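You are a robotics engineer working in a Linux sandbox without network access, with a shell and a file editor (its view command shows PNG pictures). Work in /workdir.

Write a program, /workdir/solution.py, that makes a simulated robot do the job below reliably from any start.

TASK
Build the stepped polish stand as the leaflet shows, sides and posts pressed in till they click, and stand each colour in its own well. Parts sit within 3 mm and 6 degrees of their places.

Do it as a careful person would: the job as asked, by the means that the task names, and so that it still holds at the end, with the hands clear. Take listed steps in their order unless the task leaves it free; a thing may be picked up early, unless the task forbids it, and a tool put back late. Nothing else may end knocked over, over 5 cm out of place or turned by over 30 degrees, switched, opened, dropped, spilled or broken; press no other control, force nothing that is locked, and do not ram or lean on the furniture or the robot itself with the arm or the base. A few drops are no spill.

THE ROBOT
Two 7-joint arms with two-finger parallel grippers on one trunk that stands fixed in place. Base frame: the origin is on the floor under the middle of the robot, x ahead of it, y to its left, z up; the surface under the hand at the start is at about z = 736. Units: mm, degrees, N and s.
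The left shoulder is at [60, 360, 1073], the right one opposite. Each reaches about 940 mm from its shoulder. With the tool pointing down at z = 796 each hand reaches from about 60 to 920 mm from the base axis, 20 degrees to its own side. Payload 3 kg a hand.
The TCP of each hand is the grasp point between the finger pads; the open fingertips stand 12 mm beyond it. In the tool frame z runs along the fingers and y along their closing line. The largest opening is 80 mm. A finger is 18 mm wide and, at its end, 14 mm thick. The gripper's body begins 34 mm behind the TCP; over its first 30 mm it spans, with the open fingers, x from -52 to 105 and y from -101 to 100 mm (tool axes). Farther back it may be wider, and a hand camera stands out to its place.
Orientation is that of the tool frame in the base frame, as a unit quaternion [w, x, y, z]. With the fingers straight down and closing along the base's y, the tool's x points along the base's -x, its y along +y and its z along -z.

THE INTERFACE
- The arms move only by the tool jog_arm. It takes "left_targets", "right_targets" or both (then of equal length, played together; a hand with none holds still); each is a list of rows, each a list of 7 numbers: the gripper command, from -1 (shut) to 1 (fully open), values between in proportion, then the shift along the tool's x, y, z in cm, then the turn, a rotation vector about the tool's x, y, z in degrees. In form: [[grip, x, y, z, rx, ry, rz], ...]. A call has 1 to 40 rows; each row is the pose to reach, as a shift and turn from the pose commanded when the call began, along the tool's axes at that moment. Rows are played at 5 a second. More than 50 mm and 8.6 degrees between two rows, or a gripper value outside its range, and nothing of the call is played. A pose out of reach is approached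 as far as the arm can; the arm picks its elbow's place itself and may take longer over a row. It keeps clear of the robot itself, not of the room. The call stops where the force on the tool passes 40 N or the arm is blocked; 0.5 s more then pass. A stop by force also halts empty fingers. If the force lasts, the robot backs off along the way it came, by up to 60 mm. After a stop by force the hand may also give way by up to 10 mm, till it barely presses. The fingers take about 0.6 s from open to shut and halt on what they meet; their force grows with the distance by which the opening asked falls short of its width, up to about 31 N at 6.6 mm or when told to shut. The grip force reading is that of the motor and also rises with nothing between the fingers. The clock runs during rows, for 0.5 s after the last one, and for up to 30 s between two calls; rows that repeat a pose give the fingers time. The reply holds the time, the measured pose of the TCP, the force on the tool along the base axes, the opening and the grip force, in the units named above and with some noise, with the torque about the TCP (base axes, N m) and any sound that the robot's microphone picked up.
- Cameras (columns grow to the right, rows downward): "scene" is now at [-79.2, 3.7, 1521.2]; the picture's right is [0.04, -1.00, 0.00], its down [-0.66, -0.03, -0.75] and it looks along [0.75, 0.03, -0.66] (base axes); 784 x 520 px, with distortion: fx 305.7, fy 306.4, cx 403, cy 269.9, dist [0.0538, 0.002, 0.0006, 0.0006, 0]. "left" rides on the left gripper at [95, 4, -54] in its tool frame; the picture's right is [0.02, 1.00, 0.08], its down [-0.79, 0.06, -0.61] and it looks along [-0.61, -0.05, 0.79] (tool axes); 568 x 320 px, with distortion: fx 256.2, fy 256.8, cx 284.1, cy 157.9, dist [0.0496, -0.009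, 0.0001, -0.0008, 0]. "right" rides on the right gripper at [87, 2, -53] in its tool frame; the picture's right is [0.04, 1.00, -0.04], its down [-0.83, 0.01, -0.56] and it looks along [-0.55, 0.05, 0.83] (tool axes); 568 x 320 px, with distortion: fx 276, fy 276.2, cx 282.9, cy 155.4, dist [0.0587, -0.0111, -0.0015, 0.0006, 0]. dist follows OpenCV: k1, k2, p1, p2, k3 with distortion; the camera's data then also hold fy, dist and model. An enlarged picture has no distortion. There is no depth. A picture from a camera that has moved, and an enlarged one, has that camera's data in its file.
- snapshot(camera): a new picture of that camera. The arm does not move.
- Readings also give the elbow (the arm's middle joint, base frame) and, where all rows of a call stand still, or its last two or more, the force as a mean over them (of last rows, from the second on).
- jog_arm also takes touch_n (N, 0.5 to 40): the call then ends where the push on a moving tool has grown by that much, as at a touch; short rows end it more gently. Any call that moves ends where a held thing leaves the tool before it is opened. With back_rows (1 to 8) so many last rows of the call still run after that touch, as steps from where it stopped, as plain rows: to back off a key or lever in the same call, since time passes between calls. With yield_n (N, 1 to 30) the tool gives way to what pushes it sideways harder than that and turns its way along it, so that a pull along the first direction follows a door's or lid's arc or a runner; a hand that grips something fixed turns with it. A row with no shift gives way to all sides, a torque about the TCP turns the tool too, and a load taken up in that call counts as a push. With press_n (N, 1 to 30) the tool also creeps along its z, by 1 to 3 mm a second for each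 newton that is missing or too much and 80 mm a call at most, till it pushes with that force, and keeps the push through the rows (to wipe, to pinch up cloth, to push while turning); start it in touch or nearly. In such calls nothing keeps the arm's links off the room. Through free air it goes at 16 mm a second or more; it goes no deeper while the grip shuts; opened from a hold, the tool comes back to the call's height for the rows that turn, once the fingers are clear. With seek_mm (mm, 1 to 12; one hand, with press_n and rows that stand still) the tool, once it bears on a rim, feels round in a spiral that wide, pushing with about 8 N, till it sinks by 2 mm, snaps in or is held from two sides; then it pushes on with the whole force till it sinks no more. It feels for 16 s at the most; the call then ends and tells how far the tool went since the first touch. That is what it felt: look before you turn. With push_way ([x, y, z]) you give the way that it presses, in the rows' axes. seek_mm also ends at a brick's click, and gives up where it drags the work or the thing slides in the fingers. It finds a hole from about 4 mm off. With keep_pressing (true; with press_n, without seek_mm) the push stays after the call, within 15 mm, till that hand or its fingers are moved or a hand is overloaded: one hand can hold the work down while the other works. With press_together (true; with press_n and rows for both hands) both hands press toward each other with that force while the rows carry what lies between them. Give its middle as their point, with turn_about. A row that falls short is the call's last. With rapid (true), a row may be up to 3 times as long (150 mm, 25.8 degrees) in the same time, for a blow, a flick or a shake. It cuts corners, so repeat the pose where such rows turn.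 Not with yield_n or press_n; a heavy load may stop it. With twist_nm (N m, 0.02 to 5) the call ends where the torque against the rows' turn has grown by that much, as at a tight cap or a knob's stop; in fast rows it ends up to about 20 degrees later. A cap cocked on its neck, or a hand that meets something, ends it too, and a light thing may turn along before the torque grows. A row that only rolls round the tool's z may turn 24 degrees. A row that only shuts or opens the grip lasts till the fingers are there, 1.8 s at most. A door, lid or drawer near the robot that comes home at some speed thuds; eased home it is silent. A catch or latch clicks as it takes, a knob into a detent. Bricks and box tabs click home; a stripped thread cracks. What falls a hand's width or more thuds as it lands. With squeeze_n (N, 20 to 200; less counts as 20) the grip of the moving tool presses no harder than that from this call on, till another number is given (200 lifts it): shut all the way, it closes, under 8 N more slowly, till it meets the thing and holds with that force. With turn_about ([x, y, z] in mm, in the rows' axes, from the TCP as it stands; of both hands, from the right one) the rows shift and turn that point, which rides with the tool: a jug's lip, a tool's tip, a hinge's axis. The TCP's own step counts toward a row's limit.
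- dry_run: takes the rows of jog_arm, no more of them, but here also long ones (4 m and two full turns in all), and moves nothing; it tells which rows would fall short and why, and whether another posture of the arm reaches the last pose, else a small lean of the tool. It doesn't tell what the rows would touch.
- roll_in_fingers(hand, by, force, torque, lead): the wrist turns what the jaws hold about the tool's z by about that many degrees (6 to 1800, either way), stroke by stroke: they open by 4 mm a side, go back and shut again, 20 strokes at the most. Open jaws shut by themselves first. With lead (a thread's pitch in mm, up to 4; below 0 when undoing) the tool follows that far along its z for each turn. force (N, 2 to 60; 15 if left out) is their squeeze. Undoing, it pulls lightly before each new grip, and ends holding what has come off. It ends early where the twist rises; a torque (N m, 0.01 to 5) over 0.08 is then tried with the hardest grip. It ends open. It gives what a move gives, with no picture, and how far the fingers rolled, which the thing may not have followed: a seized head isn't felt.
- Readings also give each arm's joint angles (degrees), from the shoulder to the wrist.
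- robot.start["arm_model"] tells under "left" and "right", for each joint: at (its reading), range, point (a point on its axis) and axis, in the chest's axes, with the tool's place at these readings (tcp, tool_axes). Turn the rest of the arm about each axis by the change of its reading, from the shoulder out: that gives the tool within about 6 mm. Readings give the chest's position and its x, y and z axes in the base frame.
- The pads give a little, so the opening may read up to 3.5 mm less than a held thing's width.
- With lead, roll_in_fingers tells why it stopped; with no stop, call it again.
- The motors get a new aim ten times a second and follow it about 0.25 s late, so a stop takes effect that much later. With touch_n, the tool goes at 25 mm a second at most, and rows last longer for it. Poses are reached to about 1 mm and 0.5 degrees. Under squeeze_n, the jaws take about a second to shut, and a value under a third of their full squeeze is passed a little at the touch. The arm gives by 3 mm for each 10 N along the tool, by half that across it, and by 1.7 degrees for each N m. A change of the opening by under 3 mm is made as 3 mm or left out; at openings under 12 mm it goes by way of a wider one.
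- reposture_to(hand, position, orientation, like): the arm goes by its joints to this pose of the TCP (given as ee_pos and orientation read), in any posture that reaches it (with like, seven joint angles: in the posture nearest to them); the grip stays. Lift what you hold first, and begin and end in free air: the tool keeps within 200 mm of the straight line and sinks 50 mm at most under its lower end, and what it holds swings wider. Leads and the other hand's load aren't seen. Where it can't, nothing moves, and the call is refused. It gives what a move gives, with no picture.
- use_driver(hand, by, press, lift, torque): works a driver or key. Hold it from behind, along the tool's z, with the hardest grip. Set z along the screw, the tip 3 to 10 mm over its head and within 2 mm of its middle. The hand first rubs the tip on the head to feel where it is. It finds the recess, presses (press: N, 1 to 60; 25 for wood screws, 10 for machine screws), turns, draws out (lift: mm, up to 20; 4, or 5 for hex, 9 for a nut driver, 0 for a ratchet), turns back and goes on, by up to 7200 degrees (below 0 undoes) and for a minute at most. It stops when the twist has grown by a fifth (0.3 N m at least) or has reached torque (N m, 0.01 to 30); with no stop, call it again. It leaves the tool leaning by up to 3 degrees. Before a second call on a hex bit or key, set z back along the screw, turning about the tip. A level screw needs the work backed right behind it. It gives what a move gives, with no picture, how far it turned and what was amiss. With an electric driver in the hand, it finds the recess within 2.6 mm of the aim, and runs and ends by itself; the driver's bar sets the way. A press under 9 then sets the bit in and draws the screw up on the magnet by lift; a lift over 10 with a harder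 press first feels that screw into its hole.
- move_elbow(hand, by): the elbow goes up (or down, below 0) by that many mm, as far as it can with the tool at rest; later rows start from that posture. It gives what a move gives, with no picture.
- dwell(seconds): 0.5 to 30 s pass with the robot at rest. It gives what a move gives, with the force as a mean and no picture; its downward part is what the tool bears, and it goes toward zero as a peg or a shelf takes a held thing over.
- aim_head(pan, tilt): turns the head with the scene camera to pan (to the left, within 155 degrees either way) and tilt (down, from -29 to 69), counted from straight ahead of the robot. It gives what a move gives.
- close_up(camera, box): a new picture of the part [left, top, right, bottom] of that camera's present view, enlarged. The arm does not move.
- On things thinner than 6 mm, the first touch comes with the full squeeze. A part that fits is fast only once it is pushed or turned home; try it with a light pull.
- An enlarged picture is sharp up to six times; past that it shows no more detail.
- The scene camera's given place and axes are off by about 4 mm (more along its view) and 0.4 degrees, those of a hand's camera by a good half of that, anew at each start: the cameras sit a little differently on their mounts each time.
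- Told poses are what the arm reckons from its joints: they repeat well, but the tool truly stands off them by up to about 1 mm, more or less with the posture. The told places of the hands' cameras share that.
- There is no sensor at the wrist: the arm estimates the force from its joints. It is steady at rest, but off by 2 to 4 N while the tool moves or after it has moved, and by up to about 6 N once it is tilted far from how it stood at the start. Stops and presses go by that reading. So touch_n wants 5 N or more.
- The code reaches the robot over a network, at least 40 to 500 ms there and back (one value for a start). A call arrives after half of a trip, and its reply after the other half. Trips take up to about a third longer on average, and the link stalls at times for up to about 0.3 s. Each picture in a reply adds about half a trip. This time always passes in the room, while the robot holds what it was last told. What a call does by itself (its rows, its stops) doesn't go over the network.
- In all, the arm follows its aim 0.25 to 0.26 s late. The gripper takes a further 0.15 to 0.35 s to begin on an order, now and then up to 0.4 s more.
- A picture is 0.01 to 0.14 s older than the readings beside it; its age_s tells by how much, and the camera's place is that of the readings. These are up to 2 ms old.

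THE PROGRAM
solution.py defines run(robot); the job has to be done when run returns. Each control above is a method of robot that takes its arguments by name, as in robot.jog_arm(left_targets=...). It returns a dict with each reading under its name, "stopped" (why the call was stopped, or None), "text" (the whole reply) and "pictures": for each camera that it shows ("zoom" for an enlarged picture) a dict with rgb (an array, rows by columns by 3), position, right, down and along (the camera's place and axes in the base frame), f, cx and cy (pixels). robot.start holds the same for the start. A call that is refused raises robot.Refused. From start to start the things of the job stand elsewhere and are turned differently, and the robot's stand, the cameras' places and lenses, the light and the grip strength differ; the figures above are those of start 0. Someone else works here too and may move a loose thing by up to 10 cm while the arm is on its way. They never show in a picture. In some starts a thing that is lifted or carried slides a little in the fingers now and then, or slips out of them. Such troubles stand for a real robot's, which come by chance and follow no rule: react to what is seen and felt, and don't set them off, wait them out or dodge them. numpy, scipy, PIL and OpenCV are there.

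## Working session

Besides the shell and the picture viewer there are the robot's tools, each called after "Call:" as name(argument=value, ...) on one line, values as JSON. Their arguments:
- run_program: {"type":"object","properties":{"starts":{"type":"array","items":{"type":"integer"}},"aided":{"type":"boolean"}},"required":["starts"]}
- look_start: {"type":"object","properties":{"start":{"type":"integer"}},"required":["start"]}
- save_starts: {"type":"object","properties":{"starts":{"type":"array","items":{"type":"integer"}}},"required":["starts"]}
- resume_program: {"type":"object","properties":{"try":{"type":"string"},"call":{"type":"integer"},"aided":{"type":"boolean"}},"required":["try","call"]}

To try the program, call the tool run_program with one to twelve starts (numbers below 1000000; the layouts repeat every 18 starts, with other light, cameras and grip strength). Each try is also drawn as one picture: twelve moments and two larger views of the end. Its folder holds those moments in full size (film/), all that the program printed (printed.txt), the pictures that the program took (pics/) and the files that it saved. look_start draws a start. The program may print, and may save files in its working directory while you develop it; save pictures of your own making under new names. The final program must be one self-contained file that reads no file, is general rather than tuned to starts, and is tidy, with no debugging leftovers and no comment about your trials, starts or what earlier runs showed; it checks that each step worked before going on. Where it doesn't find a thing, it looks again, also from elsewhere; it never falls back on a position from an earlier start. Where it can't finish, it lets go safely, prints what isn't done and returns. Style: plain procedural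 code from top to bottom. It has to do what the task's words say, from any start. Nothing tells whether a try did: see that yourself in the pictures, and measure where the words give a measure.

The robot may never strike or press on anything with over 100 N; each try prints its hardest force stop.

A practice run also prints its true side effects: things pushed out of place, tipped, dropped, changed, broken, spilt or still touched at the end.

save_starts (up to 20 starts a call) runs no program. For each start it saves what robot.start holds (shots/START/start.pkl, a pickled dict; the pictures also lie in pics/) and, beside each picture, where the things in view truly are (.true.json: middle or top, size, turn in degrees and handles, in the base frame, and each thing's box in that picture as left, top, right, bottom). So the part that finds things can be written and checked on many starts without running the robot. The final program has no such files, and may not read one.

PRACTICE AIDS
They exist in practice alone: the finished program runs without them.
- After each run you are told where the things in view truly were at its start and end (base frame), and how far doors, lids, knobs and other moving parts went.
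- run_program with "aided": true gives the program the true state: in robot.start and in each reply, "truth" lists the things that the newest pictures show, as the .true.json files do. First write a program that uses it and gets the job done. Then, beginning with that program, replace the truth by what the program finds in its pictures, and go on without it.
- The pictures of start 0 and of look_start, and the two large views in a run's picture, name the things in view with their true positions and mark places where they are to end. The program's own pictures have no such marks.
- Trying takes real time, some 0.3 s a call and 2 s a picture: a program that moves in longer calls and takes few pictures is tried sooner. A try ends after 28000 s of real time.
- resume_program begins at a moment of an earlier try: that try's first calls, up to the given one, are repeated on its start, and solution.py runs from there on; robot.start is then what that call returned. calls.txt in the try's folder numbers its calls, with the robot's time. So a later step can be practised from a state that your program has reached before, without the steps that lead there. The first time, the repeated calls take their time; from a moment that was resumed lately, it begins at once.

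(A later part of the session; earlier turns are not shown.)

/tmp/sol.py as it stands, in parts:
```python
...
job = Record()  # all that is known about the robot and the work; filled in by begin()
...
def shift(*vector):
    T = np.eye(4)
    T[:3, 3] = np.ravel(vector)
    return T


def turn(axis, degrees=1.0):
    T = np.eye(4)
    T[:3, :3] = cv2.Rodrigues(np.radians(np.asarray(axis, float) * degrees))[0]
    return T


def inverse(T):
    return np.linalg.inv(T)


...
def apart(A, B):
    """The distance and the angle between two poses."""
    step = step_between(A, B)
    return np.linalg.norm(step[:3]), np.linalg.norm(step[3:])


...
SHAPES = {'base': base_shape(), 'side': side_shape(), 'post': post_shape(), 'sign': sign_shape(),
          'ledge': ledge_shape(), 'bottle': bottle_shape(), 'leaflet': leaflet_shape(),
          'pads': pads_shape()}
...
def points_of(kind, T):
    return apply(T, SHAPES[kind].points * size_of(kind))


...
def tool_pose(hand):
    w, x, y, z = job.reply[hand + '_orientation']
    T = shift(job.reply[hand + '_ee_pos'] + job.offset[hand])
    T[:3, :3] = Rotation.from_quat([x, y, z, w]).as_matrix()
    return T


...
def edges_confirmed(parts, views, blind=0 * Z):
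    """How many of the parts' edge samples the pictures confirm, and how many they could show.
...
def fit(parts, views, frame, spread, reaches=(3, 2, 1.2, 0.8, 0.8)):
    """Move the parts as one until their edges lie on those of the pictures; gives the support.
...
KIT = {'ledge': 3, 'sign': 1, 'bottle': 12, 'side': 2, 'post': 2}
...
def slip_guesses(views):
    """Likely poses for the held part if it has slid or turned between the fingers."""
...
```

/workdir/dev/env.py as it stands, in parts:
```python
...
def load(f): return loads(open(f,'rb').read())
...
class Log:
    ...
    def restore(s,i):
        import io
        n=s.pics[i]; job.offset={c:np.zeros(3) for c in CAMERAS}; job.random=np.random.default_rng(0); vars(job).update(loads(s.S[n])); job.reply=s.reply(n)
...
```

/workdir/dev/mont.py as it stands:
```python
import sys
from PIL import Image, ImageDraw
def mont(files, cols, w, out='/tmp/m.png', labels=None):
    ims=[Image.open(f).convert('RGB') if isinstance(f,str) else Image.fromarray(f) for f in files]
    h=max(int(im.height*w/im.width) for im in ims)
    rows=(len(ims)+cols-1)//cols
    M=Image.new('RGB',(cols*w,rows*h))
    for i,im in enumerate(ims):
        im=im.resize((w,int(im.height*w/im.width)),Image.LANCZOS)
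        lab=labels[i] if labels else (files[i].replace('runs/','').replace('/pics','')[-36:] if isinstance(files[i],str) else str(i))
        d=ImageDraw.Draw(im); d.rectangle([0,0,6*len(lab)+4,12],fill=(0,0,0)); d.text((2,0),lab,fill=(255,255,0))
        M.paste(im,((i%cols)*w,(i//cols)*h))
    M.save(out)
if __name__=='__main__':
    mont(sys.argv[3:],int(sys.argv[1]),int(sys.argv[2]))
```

```bash
cd /workdir/dev && cat build.py env.py sub.py debug.py brief.py show.py drops.py exp027.py t11.py; ls; ls ../runs | tail -30
```

```text
import glob,sys,pickle,base64,zlib
def source(): return ''.join(open(f).read() for f in sorted(glob.glob('/workdir/dev/src/*.py')))
if __name__=='__main__':
    s=source()
    for a in sys.argv[1:]:
        if a.startswith('state='):
            d,n=a[6:].split(':'); L,S=pickle.load(open(f'/workdir/runs/{d}/log.pkl','rb')); k=max(k for k in S if k<=int(n))
            s+=f'''

def restore_state(robot):
    import pickle, base64, zlib, io
    class U(pickle.Unpickler):
        def find_class(s, m, n): return Record if n == 'SimpleNamespace' else super().find_class(m, n)
    vars(job).update(U(io.BytesIO(zlib.decompress(base64.b64decode({base64.b64encode(zlib.compress(S[k]))!r})))).load())
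    job.robot = robot; job.reply = robot.dwell(seconds=0.5); job.aim = {{h: tool_pose(h) for h in HANDS}}
    job.grasps = {{kind: grasps_of(kind) for kind in KIT}}
'''
        else: s+='\n\n'+open(f'/workdir/dev/{a}.py').read()
    open('/workdir/solution.py','w').write(s); print(len(s.split('\n')),'lines')
import sys,pickle,time; sys.path.insert(0,'/workdir/dev')
from build import source
open('/tmp/sol.py','w').write(source())
exec(compile(source(),'/tmp/sol.py','exec'),globals())
from mont import mont
np.set_printoptions(precision=2,suppress=True,linewidth=200)
def note(*a): print(*[np.round(x,2) if isinstance(x,(float,np.ndarray,np.floating)) else x for x in a])
import io
class _U(pickle.Unpickler):
    def find_class(s,m,n): return Record if n=='SimpleNamespace' else super().find_class(m,n)
def loads(b): return _U(io.BytesIO(b)).load()
def load(f): return loads(open(f,'rb').read())
def draw(view,parts=None,k=1):
    im=cv2.resize(np.clip(view.rgb,0,255).astype(np.uint8),None,fx=k,fy=k,interpolation=cv2.INTER_CUBIC)
    for p in parts or job.parts:
        pts,ac,off,px=measure(p,view,.8); ok=abs(np.nan_to_num(off,nan=9))<np.hypot(.8*px,.4)
        for u,o in zip(project(view,pts),ok): cv2.circle(im,tuple(int(v) for v in np.rint(((u+.5)*k-.5)*8)),10,(0,255,0) if o else (0,80,255),-1,cv2.LINE_AA,3)
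    return im
def xya(T): return np.r_[T[:3,3],bearing(T[:3,0])]
import glob
from PIL import Image
class Log:
    "a logged run: Log(dir).view(i) gives the view of the i-th picture call"
    def __init__(s,d):
        d='/workdir/runs/'+d; s.L,s.S=load(d+'/log.pkl'); s.files=[f for f in sorted(glob.glob(d+'/pics/*.png')) if '/000_' not in f]
        s.pics=[i for i,l in enumerate(s.L) if i and l[2].get('pictures')]; s.d=d
        s.files.sort(key=lambda f:int(f.split('/')[-1].split('_')[0]))
        s.start=s.L[0][2]; s.Refused=Exception
    def reply(s,n): return next(l[2] for l in s.L[n::-1] if 'left_ee_pos' in l[2])
    def restore(s,i):
        import io
        n=s.pics[i]; job.offset={c:np.zeros(3) for c in CAMERAS}; job.random=np.random.default_rng(0); vars(job).update(loads(s.S[n])); job.reply=s.reply(n)
    def view(s,i):
        n=s.pics[i]; job.reply=s.reply(n); name,kw,r=s.L[n]
        p=dict(next(iter(r['pictures'].values()))); p['rgb']=np.array(Image.open(s.files[i]).convert('RGB'))
        return make_view(kw['camera'],p)
def sub(p,*pairs):
    p='/workdir/dev/src/'+p; s=open(p).read()
    for a,b in pairs:
        assert s.count(a)>=1,(p,a); s=s.replace(a,b)
    open(p,'w').write(s)
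def redef(p,text,*old):
    "replace top-level functions (first one named in text, plus those in old) by text"
    import re
    p='/workdir/dev/src/'+p; s=open(p).read(); names=list(old)+re.findall(r'^def (\w+)',text,re.M); at=None
    for n in names:
        m=re.search(r'^def %s\(.*?(?=^\S|\Z)'%n,s[:],re.M|re.S)
        m=re.search(r'^def %s\(.*\n(?:(?:[ ].*)?\n)*'%n,s,re.M)
        if m:
            s=s[:m.start()]+('@@@\n' if at is None else '')+s[m.end():]; at=1
    assert at,names
    s=s.replace('@@@\n',text.strip('\n')+'\n\n\n'); open(p,'w').write(s.rstrip('\n')+'\n')
import pickle, time as _time, traceback
np.set_printoptions(precision=2, suppress=True, linewidth=200)
import types
Record.__reduce__ = lambda s: (types.SimpleNamespace, (), vars(s))
_LOG = []; _SNAP = {}
class _Spy:
    def __init__(s, robot): s._r = robot; s.start = robot.start; s.Refused = robot.Refused; s._keep('start', {}, robot.start)
    def _keep(s, name, kw, r):
        r = dict(r); r['pictures'] = {c: {k: v for k, v in p.items() if k != 'rgb'} for c, p in r.get('pictures', {}).items()}
        _LOG.append((name, kw, r))
    def __getattr__(s, name):
        def call(**kw):
            if name in ('snapshot', 'close_up'): _snap()
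            r = getattr(s._r, name)(**kw); s._keep(name, kw, r); return r
        return call
def _snap():
    _SNAP[len(_LOG)] = pickle.dumps({k: (Record(**dict(vars(v), rgb=None, image=None, edge_distance=None)) if k == 'wide' else v) for k, v in vars(job).items() if k not in ('robot', 'reply', 'grasps')})
def note(*a): print('[%d %.0fs]' % (len(_LOG) - 1, job.reply['time_s']), *[np.round(x, 2) if isinstance(x, (float, np.ndarray, np.floating)) else x for x in a])
_run = run
def run(robot):
    t = _time.process_time()
    try: _run(_Spy(robot))
    except Exception: print(traceback.format_exc())
    finally:
        pickle.dump((_LOG, _SNAP), open('log.pkl', 'wb')); print('cpu', round(_time.process_time() - t)); print(' ' * 3000)
import sys,re,glob
for d in sorted(sum((glob.glob('/workdir/runs/'+a) for a in sys.argv[1:]),[]),key=lambda d:(d.split('_start')[0],int(d.split('start')[-1]))):
    t=open(d+'/printed.txt').read(); L=t.split('\n')
    def mn(k): 
        v=[float(x) for x in re.findall(r'\] '+k+r' ([\d.]+)',t)]; return f'{k} {min(v):.2f}' if v else ''
    print('==',d.split('/')[-1],'probes',' '.join(a[:2]+b for a,b in re.findall(r'IN (\w+) (\d+)',t)),'|',*[mn(k) for k in ('pick look','in hand','stand','after')],'|',*re.findall(r'cpu \d+',t))
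    plan=''; last=None
    for i,l in enumerate(L):
        if 'PLAN' in l: plan=l.split('PLAN')[1].split(' cost')[0]
        if any(k in l for k in ('SETBACK','DROP','UNSEAT','PLAN pass','HEARD','Error','missing {\'')):
            if l.split(']')[-1]!=last: print('   ',l[:110],'<',plan)
            last=l.split(']')[-1]
    n=[l for l in L if l.startswith('Not done')]
    if n: print('   ',len(n),n[0][:150])
from env import *
# usage: show.py run cols k call...   draws the state after the picture was used
G=Log(sys.argv[1]); cols=int(sys.argv[2]); k=float(sys.argv[3]); ims=[]
for n in map(int,sys.argv[4:]):
    i=G.pics.index(n); G.restore(i); v=G.view(i); im=draw(v,None,k); cv2.putText(im,str(n),(5,20),0,.7,(255,255,0),2); ims.append(im)
h=max(i.shape[0] for i in ims); w=max(i.shape[1] for i in ims); R=-(-len(ims)//cols); M=np.zeros((R*h,cols*w,3),np.uint8)
for j,im in enumerate(ims): M[j//cols*h:j//cols*h+im.shape[0],j%cols*w:j%cols*w+im.shape[1]]=im
Image.fromarray(M).save('/tmp/m.png')
_follow = follow
def follow(hand, legs, opening=None):
    held = job.held
    if held and held.hand == hand and not held.pinch:
        if not hasattr(job, 'rng'):
            job.rng = np.random.default_rng(int(job.base.T[0, 3] * 100)); job.drop_at = DROP_AT(job.rng)
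        if len(stand()) in job.drop_at:
            job.drop_at.remove(len(stand()))
            poses = [job.aim[hand]]
            for leg in legs:
                for T in leg:
                    poses += between(poses[-1], T, 32, 8)
                poses.append(poses[-1])
            k = min(35, int(len(poses) * job.rng.uniform(0.05, 0.85)))
            poses = (poses[1:] + [poses[-1]] * 4)[:k + 4]
            rows = rows_for(hand, poses, 0)
            for row in rows[k:]:
                row[0] = (held.width + 10) / 40 - 1
            job.reply = job.robot.jog_arm(**{hand + '_targets': rows})
            job.aim[hand] = tool_pose(hand) if job.reply['stopped'] else poses[-1]
            note('DROP', held.part.kind, step_between(job.mat, poses[k] @ inverse(held.T))[:3], k, len(poses))
            job.opening[hand] = held.width + 10
            job.reply = job.robot.dwell(seconds=1)
            feel_grip()
    _follow(hand, legs, opening)
def DROP_AT(rng): return [int(rng.integers(12, 17)), int(rng.integers(17, 21))]
from env import *
import env
def show(p):
    g=p.grasp
    return f"{p.part.kind[:4]}{'' if p.slot else '=>' if p.heir else '>'}:{g.hand[0]}{p.cost:.1f}"+('ds'[int(g.T[2,3]>76*job.scale-8)] if p.part.kind=='bottle' else f"/w{g.width:.0f}")+(f"[w{p.heir.width:.0f}{'s' if p.heir.seats else ''}]" if p.heir else '')
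def fake_park(h): job.aim[h]=shift(SHOULDER[h]) @ turn(Z, job.pan + 10 * OWN_SIDE[h]) @ shift(490, 0, -10) @ DOWN
env.park=fake_park; env.in_reach=lambda h,P:len(P)<=40
def simulate(N):
    t=time.time(); n=0
    while len(stand())<=N and n<34:
        n+=1; t1=time.time()
        try: p=next_transfer()
        except Setback as e: print('FAIL',e,end=''); break
        print(show(p)+(f'({time.time()-t1:.0f}s)' if time.time()-t1>8 else ''),end=' ',flush=True); p.part.T=p.target; job.aim[p.grasp.hand]=p.way_out@p.target@p.put.spin@p.grasp.T; job.held=None
        if p.heir:
            fake_park(p.grasp.hand); job.aim[p.heir.hand]=p.target@p.heir.T; job.held=Record(**dict(vars(p.heir),part=p.part))
        elif p.part.kind=='bottle' and p.part.colour is None: p.part.colour=np.random.uniform(20,200,3)
        if p.slot: p.slot.part=p.part; p.part.placed=True
    print(f' {time.time()-t:.0f}s',flush=True)
def prep():
    job.tried=[]; job.held=None; job.random=np.random.default_rng(0); job.floor=job.mat[2,3]-9; job.grasps={k:grasps_of(k) for k in KIT}
    for h in HANDS: fake_park(h)
if __name__=='__main__':
  N=int(sys.argv[1])
  for st in sys.argv[2:]:
    if st[0]=='f':
        vars(job).update(load(f"jobs/fall{st[1:]}.pkl")); prep(); print('==',st,[(p.kind,)+tuple(int(v) for v in step_between(job.mat,p.T)[:3])+(round(p.T[2,2],1),) for p in job.new],end=' ')
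    else:
        vars(job).update(load(f"jobs/job{st}.pkl")); job.mat=job.base.T; prep(); print('==',st,round(xya(job.base.T)[3]),end=' ')
        job.steps=leaflet_steps(); job.slots=sum(job.steps,[])
        rng=np.random.default_rng(int(st)); C=rng.uniform(20,200,(12,3))
        for x,c in zip(job.slots[8:],C): x.colour=c
        for x,c in zip(loose(['bottle']),rng.permutation(C)): x.colour=c
    simulate(N)
brief.py
build.py
cases.py
debug.py
drops.py
e1.py
e2.py
env.py
exp007.py
exp012.py
exp017.py
exp021.py
exp024.py
exp025.py
exp027.py
falls.py
geo.py
jobs
lib0.py
lib1.py
lint.py
meas.py
meas2.py
mkjob.py
mont.py
show.py
slips.py
src
src_020
src_022
src_025
src_026
sub.py
t1.py
t10.py
t11.py
t12.py
t13.py
t14.py
t15.py
t16.py
t17.py
t18.py
t18b.py
t19.py
t2.py
t20.py
t21.py
t22.py
t23.py
t24.py
t25.py
t26.py
t27.py
t28.py
t29.py
t3.py
t30.py
t31.py
t32.py
t4.py
t5.py
t6.py
t7.py
t8.py
t9.py
021_start6
021_start8
022_start28
022_start78
023_start25
023_start30
024_start21
024_start22
024_start26
024_start32
025_start39
025_start41
025_start45
025_start47
025_start49
025_start51
025_start52
025_start53
026_start21
026_start22
026_start30
026_start32
027_start23
027_start26
027_start27
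027_start29
027_start31
027_start33
027_start34
027_start35
```

```bash
cd /workdir/dev && cp -r src src_027 && grep -n -E "post" ../runs/027_start35/printed.txt | head -20; grep -n -E "PLAN|SETBACK|pick look|in hand|slip" ../runs/027_start29/printed.txt | sed -n 1,45p | cut -c1-190
```

```text
7:[27 66s]    best post 0.65
67:[112 247s] PLAN right post right cost 2.2 at [  0.     0.   154.95] tilt -25.0 w 15.69 None
82:[131 272s] IN post 0
89:[140 283s] after 0.94 [ 0.38 -0.05  0.15 -0.01  0.27  0.  ] right right post
90:[141 283s] PLAN stage post right cost 1.14 at [  0.     0.   154.95] tilt -20.0 w 15.69 None
101:[159 319s] PLAN left post left cost 0.44 at [  0.     0.   154.95] tilt -5.0 w 15.69 None
112:[172 340s] IN post 0
118:[180 350s] after 0.66 [-0.12  0.07  0.09  0.02  0.1  -0.03] left left post
9:[30 109s] PLAN stage side left cost 2.35 at [46.45  0.   78.07] tilt 25.0 w 46.45 None
10:[32 123s] pick look 0.93 [-0.31  0.29 -0.13  0.    0.    0.27]
15:[41 141s] in hand 0.96 115.16 0.96 70.58
16:[41 141s]    slip [94.57  5.22 -0.62] [-0.51  0.2  -0.36  0.03  0.1  -0.01] foot [-0.17  0.46  0.09]
22:[50 154s] PLAN left side left cost 0.7 at [ 0.    0.   40.52] tilt -15.0 w 8.89 None
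23:[52 162s] pick look 0.87 [ 0.08 -0.12  0.09  0.   -0.   -0.07]
28:[62 178s] in hand 0.98 27.33 0.98 5.34
29:[62 178s]    slip [22.01  1.35  7.67  5.89  7.99 -2.82] [-0.19  0.23 -0.13  0.01  0.33 -0.04] foot [-0.08  0.22  0.18]
47:[81 205s] PLAN stage side left cost 7.51 at [46.45  0.   78.07] tilt 45.0 w 46.45 None
48:[83 214s] pick look 0.88 [-0.38  0.15 -0.1   0.    0.    0.19]
53:[93 229s] in hand 0.87 120.71 0.0 0.0
54:[93 229s]    slip [52.24 49.17 47.38  8.63  5.31 -0.12 -1.84] [-0.46 -0.09 -0.18 -0.04  0.13  0.09] foot [ 0.14  0.35 -0.22]
60:[102 242s] PLAN right side left cost 1.68 at [ 0.    0.   46.45] tilt 10.0 w 8.89 None
61:[104 248s] pick look 0.84 [-0.93 -0.21 -0.18  0.    0.   -0.2 ]
66:[114 266s] in hand 0.99 18.35 0.35 20.06
67:[114 266s]    slip [ 19.76  17.72   9.     7.92  10.58   5.     8.49 -10.03] [ 0.52  0.13 -0.11  0.02 -0.37  0.02] foot [ 0.19 -0.11  0.2 ]
83:[131 301s] PLAN stage post right cost 1.55 at [  0.     0.   156.14] tilt -30.0 w 15.81 None
84:[133 305s] pick look 0.87 [ 4.89 -0.77  0.22  0.    0.   -0.45]
89:[143 321s] in hand 0.7 3.96 0.04 46.26
90:[143 321s]    slip [ -5.68  22.09  18.33  16.87  12.21  19.68 -14.83 -14.14 -17.68] [ 2.2  -0.23 -2.6   0.03  0.15 -0.03] foot [-3.6  -0.32  1.18]
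96:[152 338s] PLAN left post left cost 0.48 at [  0.     0.   156.14] tilt -10.0 w 15.81 None
97:[154 343s] pick look 0.86 [-1.06  0.98  0.17  0.   -0.    0.58]
100:[161 357s] in hand 0.84 25.52 0.08 8.19
101:[161 357s]    slip [ 19.44  -8.05  -4.92 -10.71  -6.48  -0.13   3.71   2.36   0.4 ] [-0.07  0.11 -0.56 -0.1   0.04  0.02] foot [-0.14  0.39  0.56]
116:[178 388s] PLAN stage post right cost 3.33 at [  0.     0.   156.14] tilt -45.0 w 15.81 None
117:[180 392s] pick look 0.9 [0.54 0.51 0.06 0.   0.   0.66]
122:[190 408s] in hand 0.99 7.36 0.83 110.58
123:[190 408s]    slip [46.54 46.66 19.5  -0.73 35.49 -8.26 -5.22] [-2.08 -0.58 -1.51  0.01  0.08 -0.04] foot [0.67 0.18 2.54]
129:[200 427s] PLAN right post left cost 0.77 at [  0.     0.   156.14] tilt 20.0 w 15.81 None
130:[202 433s] pick look 0.8 [-1.14 -0.66  0.08  0.    0.    0.41]
135:[211 447s] in hand 0.65 34.84 0.03 10.33
136:[211 447s]    slip [14.74 13.4   8.16 -4.69  2.18 12.21 18.58  2.57  5.35] [-0.42 -0.25 -0.15  0.18  1.18  0.08] foot [-2.77 -0.79  0.04]
254:[320 585s] SETBACK the post does not go in
256:[327 596s] PLAN stage post left cost 1.07 at [ -0.21   0.25 156.28] tilt 18.89 w 15.81 None
257:[330 606s] in hand 0.62 34.68 0.62 32.52
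258:[330 606s]    slip [19.42 23.29 21.16  6.03  6.14 14.57  3.05 -6.81] [ 2.8   0.07 -1.27 -0.08 -1.99  0.01] foot [3.19 0.27 2.21]
264:[339 620s] PLAN right post left cost 0.77 at [  0.     0.   156.14] tilt 20.0 w 15.81 None
265:[341 622s] pick look 0.82 [-1.65 -0.2   0.04  0.   -0.    0.72]
268:[348 635s] in hand 0.63 34.76 0.14 10.42
269:[348 635s]    slip [14.29  5.22 17.52  4.73  9.47 14.42 15.98 14.58 -0.59] [-0.59 -0.02 -0.06  0.05  1.45  0.04] foot [-3.4  -0.18 -0.1 ]
387:[459 775s] SETBACK the post does not go in
389:[466 786s] PLAN stage post left cost 1.07 at [ -0.72   0.02 156.85] tilt 18.48 w 15.81 None
390:[469 797s] in hand 0.59 34.59 0.61 33.09
391:[469 797s]    slip [19.95 23.75 16.67  5.51 -2.96 -3.15 -3.83 -2.79] [ 2.54 -0.36 -1.25  0.05 -2.1   0.04] foot [ 3.74 -0.53  2.12]
392:[469 797s] SETBACK the post has slipped in the fingers
```

```bash
cd /workdir/dev && export OMP_NUM_THREADS=1 && python3 - <<'E'
from env import *
G=Log('027_start29'); print([n for n in G.pics if 125<n<215])
G=Log('027_start35'); print([n for n in G.pics if 110<n<185])
E
python3 show.py 027_start29 3 1.1 133 142 143 154 160 161 180 189 190 202 210 211
```

```text
[129, 133, 142, 143, 154, 160, 161, 175, 180, 189, 190, 202, 210, 211]
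[114, 123, 124, 140, 143, 150, 151, 161, 167, 168, 180, 183]
```

View /tmp/m.png

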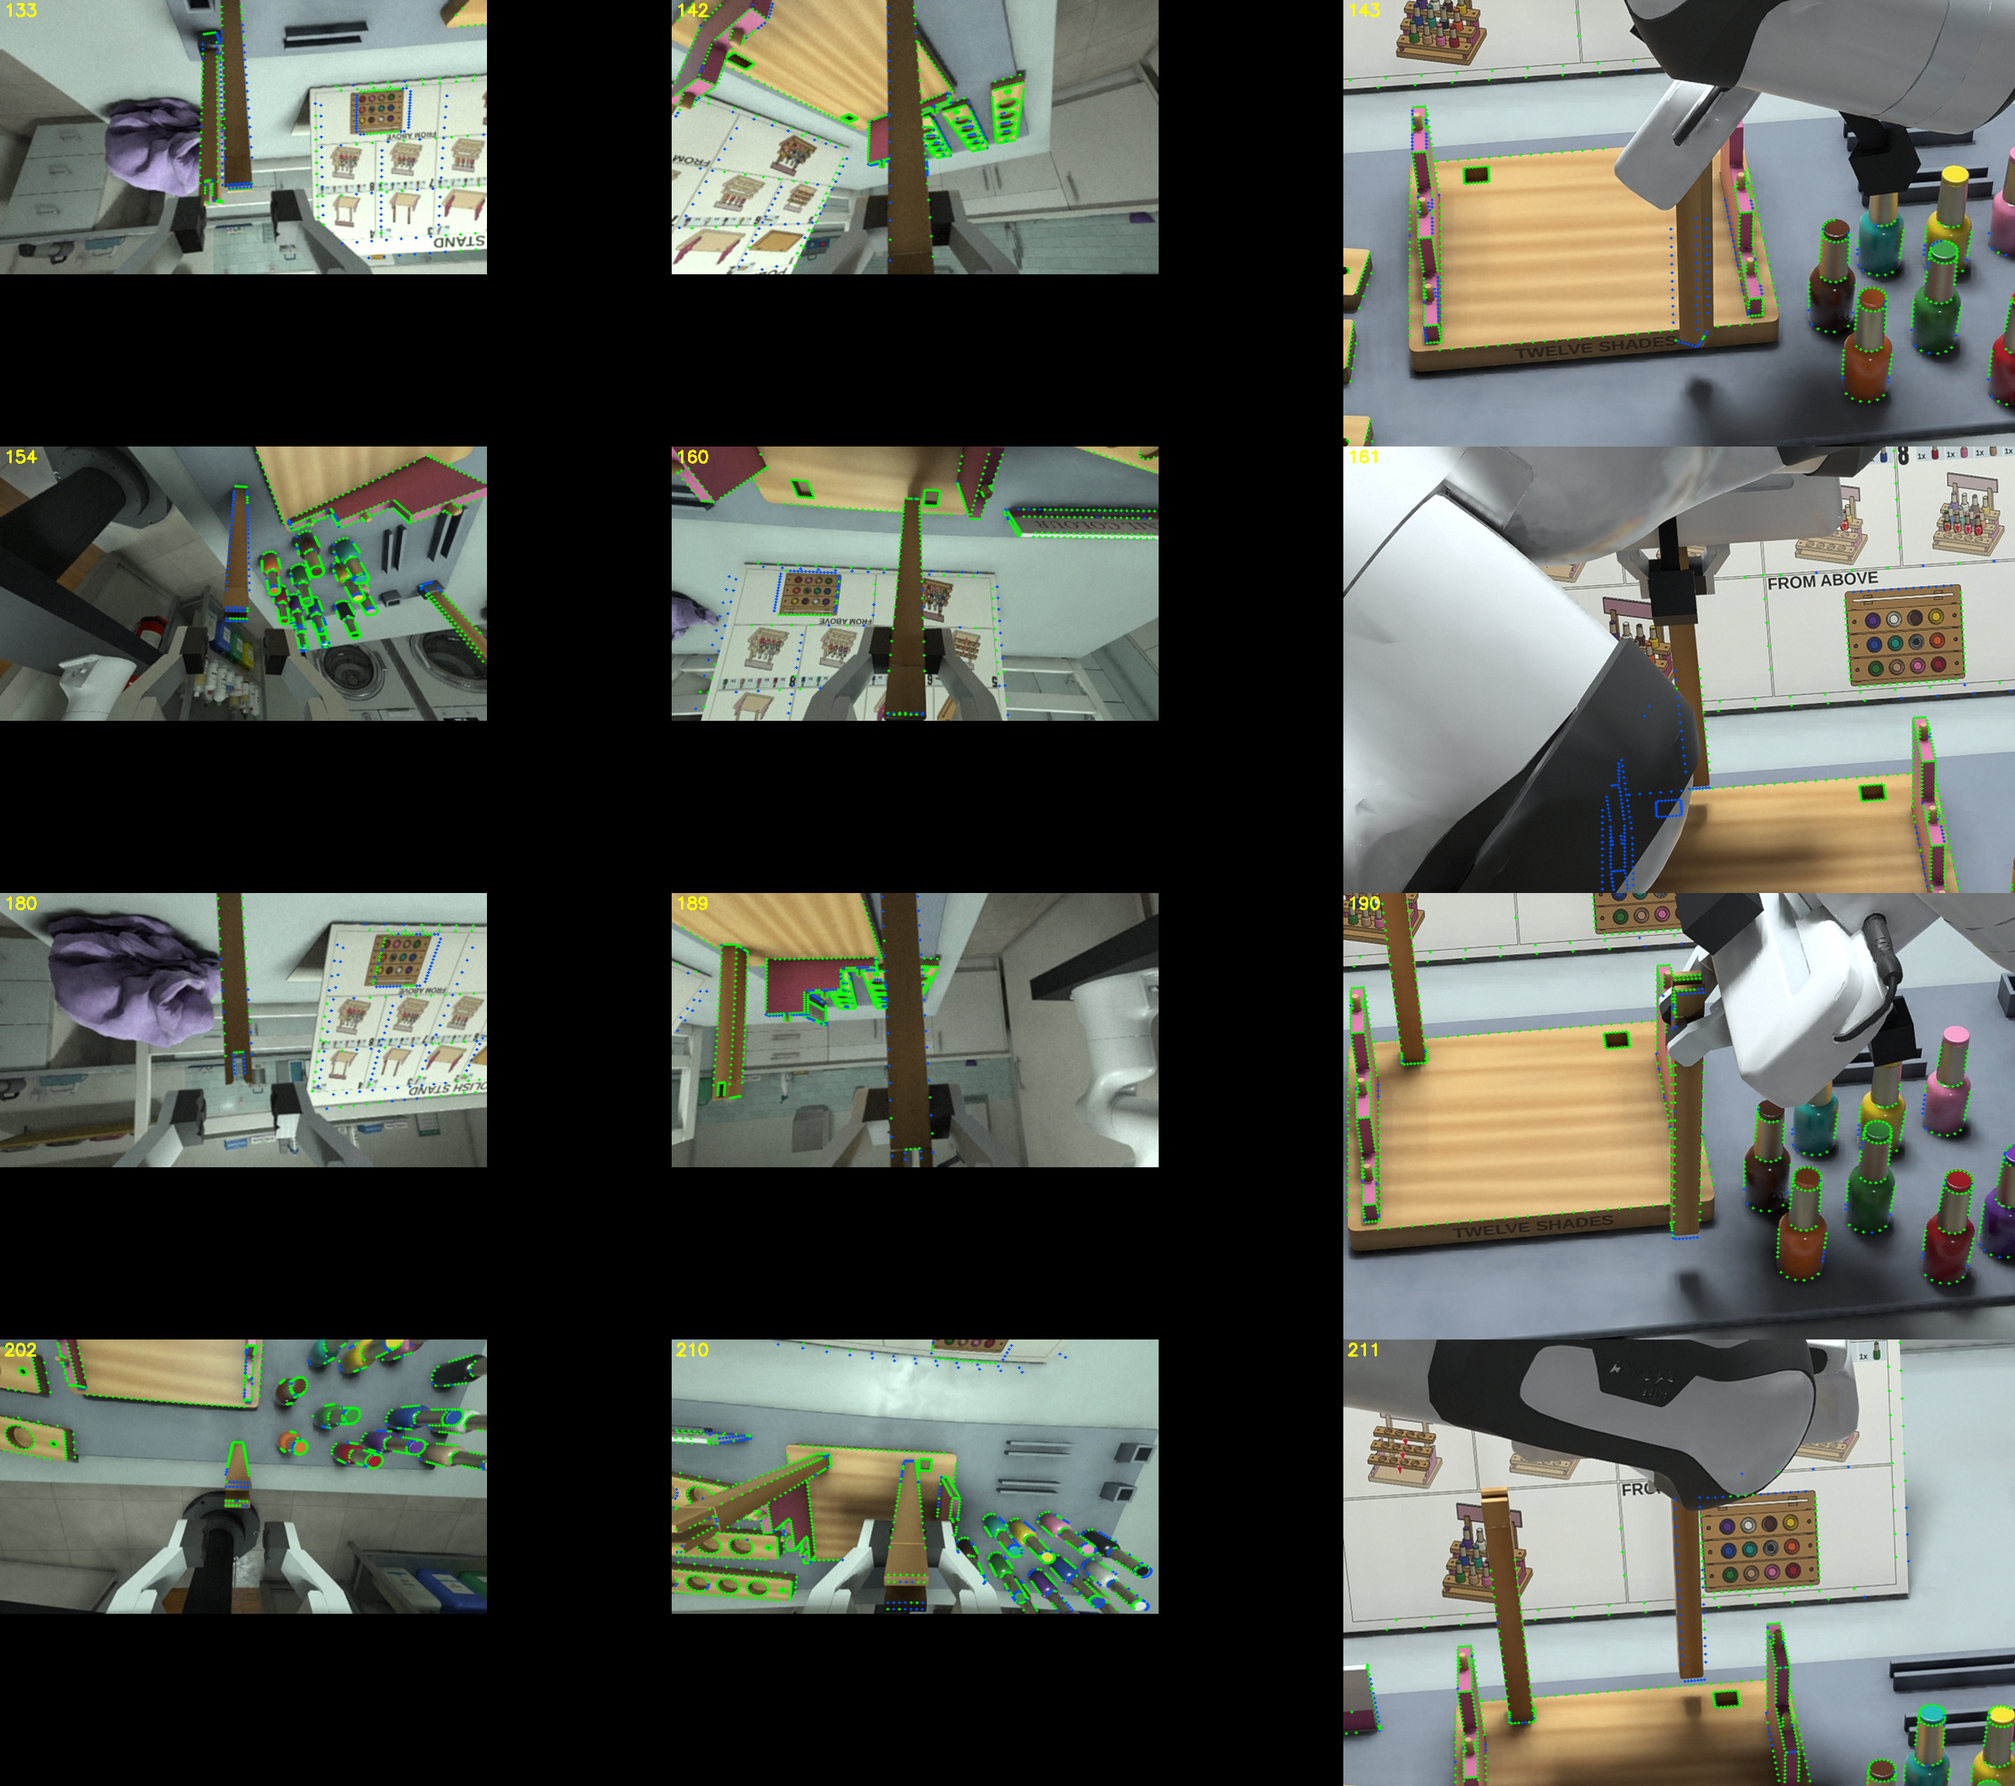

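```bash
cd /workdir/dev && export OMP_NUM_THREADS=1 && cat slips.py && python3 slips.py '027*' | cut -c1-170 | tail -30; cat > t33.py <<'E'
from env import *
import env
# cache all in-hand pairs of the given runs
out=[]
for d in sorted(sum((glob.glob('/workdir/runs/'+a) for a in sys.argv[2:]),[])):
    G=Log(d.split('/')[-1])
    for i in range(len(G.pics)-1):
        n=G.pics[i]
        if G.pics[i+1]==n+1 and G.L[n][0]=='snapshot' and G.L[n+1][0]=='close_up' and G.L[n][1]['camera']!='scene':
            G.restore(i)
            if job.held and job.held.hand==G.L[n][1]['camera']: out.append((d.split('/')[-1],i,n,job.held.part.kind))
pickle.dump(out,open(sys.argv[1],'wb'))
import collections; print(collections.Counter((o[0],) for o in out), collections.Counter(o[3] for o in out))
E
python3 t33.py jobs/pairs027.pkl '027*'
```

```text
from env import *
import re
for d in sorted(sum((glob.glob('/workdir/runs/'+a) for a in sys.argv[1:]),[])):
    G=Log(d.split('/')[-1]); L=open(d+'/printed.txt').read().split('\n')
    for j,l in enumerate(L):
        m=re.match(r'\[(\d+) \d+s\] in hand',l)
        if not m: continue
        n=int(m[1]); G.restore(G.pics.index(n)); p=job.held.part; T=tool_pose(job.held.hand); P=T@inverse(job.held.T); c=apply(P,np.r_[0,0,boxes_of(p.kind)[:,1,2].max()/2])
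        ts=[t for t in G.L[n][2].get('truth',[]) if np.linalg.norm(t['centre']-c)<30 and (p.kind in t['name'])]
        e=(ts[0]['centre']-c)@T[:3,:3] if ts else None
        if 'SETBACK' in L[j+2] or e is not None and np.linalg.norm(e)>2.6:
            print(d[-2:],n,p.kind,l.split('in hand')[1],'| truth',e if e is None else e.round(1),ts and ts[0]['tilt'],'|',re.sub(r'(\.\d)\d',r'\1',re.sub(' +',' ',L[j+1].split('slip')[1])))
23 350 bottle  0.1 13.78 0.0 6.38 | truth [25.5  2.5 10.4] 28 |  [ -2.9 1.1 3.6 -15.6 -13.2 -2.8 -15.6 -14.3 -12.1] [21.3 0.5 12.7 -0.0 24.1 0.0] foot [-37. 0.5 -16.1]
23 360 bottle  0.63 32.25 0.0 0.0 | truth [-3.1  2.   4.9] 5 |  [10.5 -4.1 -5.5 -1.7 1.8 7.5 2.1 4.1] [ 0.0 -0.0 -0.0 -0. 0.0 0. ] foot [-0.1 -0.0 -0. ]
26 65 side  0.52 22.25 0.23 31.47 | truth None [] |  [17.4 19.3 22.3 9.5 9.5 18.7 9.7 7.7 0.8] [-0.3 0.3 0.6 -0.1 -4.8 -0.1] foot [-4.3 -0.4 -0.5]
27 530 bottle  0.37 24.95 0.6 0.23 | truth [0.2 0.6 9. ] 0 |  [ 3.1 12.2 7.3 -5.7 -1.7 9.9 -4.4 -3.9 -1.4] [ 0.9 0.0 8.5 0.0 0.1 -0. ] foot [-1.1 -0. -8.5]
27 1545 bottle  0.31 27.35 0.64 11.06 | truth [ 1.   0.3 10.1] 1 |  [ 0.9 16.5 13.4 16.8 -1.4 0.4 -0.9 4.4 6.9 ] [ 1.0 0.2 10.1 -0.1 -0.0 -0. ] foot [ -0.9 0.4 -10.1]
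27 1612 bottle  0.25 27.13 0.38 11.09 | truth [-0.   0.6 14.3] 0 |  [-2.1 14.2 18.1 18.1 12.0 3.0 18.1 11.6 2.7] [ 0.7 0.0 13.8 -0.0 -0.0 -0. ] foot [ -0.6 0.0 -13.8]
27 2011 bottle  0.22 27.51 0.26 11.1 | truth [ 0.8  0.8 13.5] 1 |  [-5.3 3.3 14.7 12.9 5.4 5.6 16.2 -0.2 1.2] [ 1. 0.1 13.8 -0.1 -0.4 -0. ] foot [ -0.5 0.2 -13.8]
27 3209 bottle  0.17 27.18 0.11 11.03 | truth [ 0.7 -0.3 22.1] 1 |  [-5.8 17.8 19.0 8.5 18.7 14.9 13.2 -0.4 13.4] [-0.0 -0.3 22.8 0.0 0.3 0. ] foot [ -0.3 -0.4 -22.8]
29 469 post  0.59 34.59 0.61 33.09 | truth None [] |  [19.9 23.7 16.6 5.5 -2.9 -3.1 -3.8 -2.7] [ 2.5 -0.3 -1.2 0.0 -2.1 0.0] foot [ 3.7 -0.5 2.1]
33 143 post  0.72 28.4 0.12 8.7 | truth None [] |  [ 9.0 10.2 -1.6 -0.2 0.1 1.5 -7.6 5. -11.8] [-2.0 0.0 12.7 -0.0 -2.4 -0.0] foot [ 1.9 0.1 -11.9]
33 426 bottle  0.54 32.74 0.27 7.08 | truth [ 0.4 -1.4 -1.6] 1 |  [ 7.8 7.9 4.9 0.5 4.3 -2.3 -2.7 -9.8 -12.2] [ 7.0 0.0 -5.2 0.0 -9.1 -0. ] foot [0.9 0.0 1.8]
33 436 bottle  0.71 32.15 0.0 3.42 | truth [-1.9 -0.5  1.8] 9 |  [ 11.2 1.4 3.9 -10.4 2.4 -5.8 0.2 -7.8 -6.0] [ 0.1 0.1 0.0 -0.0 0.1 0.0] foot [-0.2 0.1 -0.1]
33 711 bottle  0.55 31.46 0.38 21.5 | truth [ 1.9 -0.  -2.2] 0 |  [ 16.0 21.3 5.2 3.1 2.2 1.4 4.2 -11.6 1.3] [ 1.9 0.1 -2.2 -0.0 -0.5 0.0] foot [-1.9 0.1 1.4]
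34 173 sign  0.4 9.76 0.18 91.4 | truth [11.8  0.  16.6] 0 |  [-19.3 52.0 32.2 38.8 12.1 -16.8 -14.5 -7.3 -22.6 ] [12.2 0.3 16.4 0.1 0.2 0.1] foot [ -0.2 -2.5 -20.4]
34 181 sign  0.53 15.16 0.32 102.05 | truth [ 2.3 -1.   1.7] 5 |  [ -8.6 49.5 26.1 28.3 8.6 -22.1 -15.6 10.2 -5.3] [-0.7 0.1 1.8 0.0 4.5 0.0] foot [-0.0 -3.7 -3.1]
34 699 bottle  0.38 31.8 0.32 1.82 | truth [ 4.6 -0.6 12.2] 1 |  [ 1.9 -5.4 8.6 -1.5 0.3 -5.3 -4.8 -4.6 -2.2] [ 4.8 -0.4 13.2 0.1 2.2 -0.0] foot [ -2.3 -0.6 -14.0]
35 193 sign  0.89 2.98 0.31 88.89 | truth [ 1.5  0.1 -0.8] 0 |  [ 2.3 -24.0 -24.4 14.5 22.2 -22.8 -23.1 -5.9 ] [-11.2 0.2 -0.1 -0.0 0.0 0.0] foot [ 0.2 -11.2 1.1 ]
35 201 sign  0.9 2.21 0.47 89.19 | truth [12.5 -0.5 -0.5] 0 |  [ 21.1 35.3 -27.5 -16.0 19.2 14.4 -25.6 15.4 -22.2] [12.3 0.1 -0.7 -0.0 0.0 0.0] foot [ 0.1 12.4 -0.3]
35 473 sign  0.97 2.93 0.4 86.82 | truth [ 0.5  0.  -0.5] 0 |  [ 16.1 13.3 21.3 -23.4 -24.2 -21.6 11.8 ] [-11.2 0.1 -0.4 -0.0 0. 0.0] foot [ 0.1 -11.2 1.4 ]
35 481 sign  0.23 9.06 0.5 90.6 | truth [12.1 -0.2 -0.4] 0 |  [ 21.7 40.6 -18.5 18.8 -22.8 23.3 -22.1 -26.3 -22.4] [11.6 0.2 -0.5 -0.0 -0.0 0.0] foot [ 0.2 11.6 -0.4]
35 621 sign  0.97 3.01 0.34 84.01 | truth [-0.5 -0.4 -0.9] 0 |  [ 14.7 -25.5 19.4 -20.1 10.2 -22.0 -19.8 16.5] [-11.4 0.2 -0.0 -0.0 0.1 0.0] foot [ 0.2 -11.2 1.0]
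35 629 sign  0.29 7.2 0.76 87.76 | truth [11.4 -0.7 -0.8] 0 |  [ 30.4 37.3 -18.8 24.3 -25.1 -19.4 -11.1 -25.0] [11.0 0.1 -1.0 -0.0 0.0 0.0] foot [ 0.1 11.0 0.0]
Counter({('027_start27',): 154, ('027_start33',): 29, ('027_start34',): 29, ('027_start29',): 28, ('027_start31',): 26, ('027_start35',): 20, ('027_start23',): 13, ('027_start26',): 11}) Counter({'bottle': 215, 'post': 27, 'sign': 26, 'side': 21, 'ledge': 21})
```

```bash
cd /workdir/dev && export OMP_NUM_THREADS=1 && cat > t34.py <<'E'
from env import *
import env
env.note=lambda *a:0
pairs=load('jobs/pairs027.pkl')
REAL={(23,350),(23,360),(27,530),(27,1545),(27,1612),(27,2011),(27,3209),(34,173),(34,181),(34,699),(35,201),(35,481),(35,629),(33,436),(29,330),(29,469),(29,143),(29,190),(33,711),(26,73),(26,74),(26,75)}
sel=[]; c27=0
for p in pairs:
    s=int(p[0][-2:])
    if (s,p[2]+1) in REAL: continue
    if s==27:
        c27+=1
        if c27>22: continue
    sel.append(p)
sel=sel[int(sys.argv[1])::2]
def merits(views):
    part, tool = job.held.part, tool_pose(job.held.hand); known=part.T; out=[]
    for view,spread,reaches in ((views[0],np.array((2,2,2,1,1,1))/6,(1.2,.8)),(views[1],np.array((2,2,2,1,1,1))/3,(1.2,.8)),(views[1],(1,1,1,.2,.2,.2),(2.5,1.5,.8))):
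        fit([part],[view],tool,spread,reaches)
        out+=edges_confirmed([part],[view],tool[:3,1]); part.T=known
    return out
res=[]; G=None; rng=np.random.default_rng(int(sys.argv[1]))
for d,i,n,kind in sel:
    if G is None or not G.d.endswith(d): G=Log(d)
    G.restore(i); views=[G.view(i),G.view(i+1)]; held=job.held; part=held.part; tool=tool_pose(held.hand); true=tool@inverse(held.T)
    for sim in range(3):
        drop,ang=((0,0),(rng.uniform(5,22),0),(rng.uniform(2,15),rng.uniform(3,12)*rng.choice([-1,1])))[sim]
        S=shift(tool[2,:3]*(-drop,0,-drop))@turn(Y,ang)   # true = tool S inv(tool) expected
        expected=tool@inverse(S)@inverse(tool)@true; held.T=inverse(expected)@tool; part.T=expected
        fit([part], views[:1], tool, (0.5, 0.3, 0.5, 0.15, 0.5, 0.15), (2, 1.2, 0.8, 0.8))
        C=[(part.T,merits(views))]
        for part.T in [expected]+slip_guesses(views):
            fit([part], views, tool, (2, 0.3, 2, 0.15, 2, 0.15))
            C.append((part.T,merits(views)))
        res.append(dict(d=d,n=n+1,kind=kind,sim=sim,true=true,expected=expected,tool=tool,C=C,scale=job.scale,pinch=held.pinch))
pickle.dump(res,open(f'jobs/slipres{sys.argv[1]}.pkl','wb')); print(len(res))
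E
(time python3 t34.py 0) 2>&1 | tail -4 & python3 t34.py 1; wait
```

```text
243

real	3m48.932s
user	3m46.997s
sys	0m0.419s
```

```bash
cd /workdir/dev && export OMP_NUM_THREADS=1 && ls -la jobs/slipres* && cat > t35.py <<'E'
from env import *
R=load('jobs/slipres0.pkl')+load('jobs/slipres1.pkl')
for r in R:
    job.scale=r['scale']; P=lambda T:points_of(r['kind'],T); tool=r['tool']; e=r['expected']
    low=SHAPES[r['kind']].points[:,2]<1
    r['err']=np.array([np.linalg.norm(P(T)-P(r['true']),axis=1)[low].max() for T,m in r['C']])
    r['disp']=np.array([np.linalg.norm(P(T)-P(e),axis=1).max() for T,m in r['C']])
    r['slide']=np.array([(T@inverse(e)@tool-tool)[:3,3] for T,m in r['C']])
    r['ang']=np.array([apart(T,e)[1] for T,m in r['C']]); r['m']=np.array([m for T,m in r['C']])
def old(r):
    m=r['m']; s=m[:,0]-.5*m[:,1]+m[:,2]-.5*m[:,3]-.15*r['ang']; s[0]+=6; s[1]=-99
    s[1:][np.array([max(apart(r['expected'],T))<=2 for T,_ in r['C'][1:]])]=-99
    return s.argmax()
def new(near=3,bonus=3,ch=.5,ca=.3,head=4,share=.5,cap=1e9):
    def f(r):
        m=r['m']; s=m[:,0]-share*m[:,1]+(m[:,head]-share*m[:,head+1])*min(1,cap/(m[0,head+1]+.1))
        sl=r['slide']; s=s-ca*r['ang']-ch*(np.hypot(sl[:,0],sl[:,1])+np.maximum(sl[:,2],0))
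        n=r['disp']<near; n[0]=True; s[n]+=bonus; k=s.argmax()
        return 0 if n[k] else k
    return f
def rep(name,f,verbose=False):
    o=name.ljust(34)
    for sim in range(3):
        o+=' |'
        for k in KIT:
            rs=[r for r in R if r['kind']==k and r['sim']==sim]; bad=[r for r in rs if r['err'][f(r)]>(2.5 if sim==0 else 3)]
            o+=f' {k[:2]}{len(bad)}'
            if verbose and sim==0:
                for r in bad: print(r['d'],r['n'],k,r['err'][f(r)].round(1),r['slide'][f(r)],r['ang'][f(r)].round(1),r['m'][0],r['m'][1],r['m'][f(r)])
    print(o)
if __name__=='__main__':
  print({k:sum(r['kind']==k and r['sim']==0 for r in R) for k in KIT})
  rep('old',old)
  for kw in [{},dict(head=2),dict(bonus=6),dict(bonus=0),dict(ch=1),dict(ch=1.5),dict(ca=.15),dict(ca=.6),dict(near=4),dict(near=2.2),dict(share=.35),dict(cap=30)]: rep(str(kw),new(**kw))
  rep('x',new(),True)
E
python3 t35.py
```

```text
-rw-r--r-- 1 agent agent 771868 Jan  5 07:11 jobs/slipres0.pkl
-rw-r--r-- 1 agent agent 762452 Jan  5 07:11 jobs/slipres1.pkl
{'ledge': 21, 'sign': 21, 'bottle': 78, 'side': 20, 'post': 23}
old                                | le0 si3 bo2 si1 po5 | le3 si1 bo18 si8 po12 | le5 si0 bo25 si7 po14
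{}                                 | le0 si0 bo0 si1 po4 | le3 si1 bo17 si9 po13 | le5 si0 bo23 si7 po14
{'head': 2}                        | le0 si0 bo0 si1 po4 | le3 si1 bo17 si8 po13 | le5 si0 bo24 si7 po14
{'bonus': 6}                       | le0 si0 bo0 si1 po2 | le3 si1 bo20 si10 po13 | le5 si0 bo28 si7 po14
{'bonus': 0}                       | le0 si0 bo2 si1 po5 | le3 si1 bo17 si9 po12 | le5 si0 bo23 si7 po14
{'ch': 1}                          | le0 si0 bo0 si1 po3 | le3 si1 bo19 si8 po12 | le5 si0 bo26 si7 po13
{'ch': 1.5}                        | le0 si0 bo0 si1 po2 | le3 si1 bo20 si8 po12 | le5 si0 bo29 si6 po15
{'ca': 0.15}                       | le0 si0 bo0 si1 po4 | le3 si1 bo18 si10 po12 | le5 si0 bo24 si7 po15
{'ca': 0.6}                        | le0 si0 bo0 si1 po3 | le3 si1 bo17 si8 po13 | le5 si0 bo28 si7 po13
{'near': 4}                        | le0 si0 bo0 si1 po1 | le3 si1 bo17 si10 po13 | le5 si0 bo24 si7 po14
{'near': 2.2}                      | le0 si0 bo0 si1 po5 | le3 si1 bo17 si9 po13 | le5 si0 bo23 si7 po14
{'share': 0.35}                    | le0 si0 bo0 si1 po4 | le3 si1 bo17 si10 po14 | le5 si0 bo24 si8 po16
{'cap': 30}                        | le0 si0 bo0 si1 po4 | le3 si1 bo17 si9 po13 | le5 si0 bo23 si7 po14
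027_start26 65 side 6.2 [ 0.55 -0.26 -1.6 ] 3.5 [12.62 22.29 25.45 31.04 28.45 31.23] [18.04 22.88 31.18 31.57 31.15 31.53] [25.34 25.58 22.64 31.83 28.09 31.28]
027_start23 106 post 3.4 [-3.44 -0.63  1.26] 0.2 [ 3.57 23.65  7.17  7.67  7.17  7.66] [14.19 23.73  7.17  7.67  7.17  7.66] [15.04 15.61  7.17  7.67  7.17  7.66]
027_start27 135 post 3.2 [-2.63  0.31  0.01] 0.2 [ 5.57 11.15  7.33  8.4   8.33  8.4 ] [11.24 11.24  8.25  8.4   8.24  8.4 ] [11.24 11.24  8.25  8.4   8.24  8.4 ]
027_start23 131 post 18.4 [ -1.67   0.01 -16.72] 3.3 [10.91 11.    8.    8.    8.01  8.01] [10.99 10.99  7.99  7.99  8.    8.  ] [31.51 32.29  3.29  8.29  3.3   8.3 ]
027_start29 348 post 3.4 [-0.56 -0.12 -0.15] 1.5 [22.06 34.76  8.84 10.45  9.27 10.37] [28.27 34.67  9.08 10.43  9.53 10.41] [31.16 34.56  9.09 10.46  9.63 10.43]
x                                  | le0 si0 bo0 si1 po4 | le3 si1 bo17 si9 po13 | le5 si0 bo23 si7 po14
```

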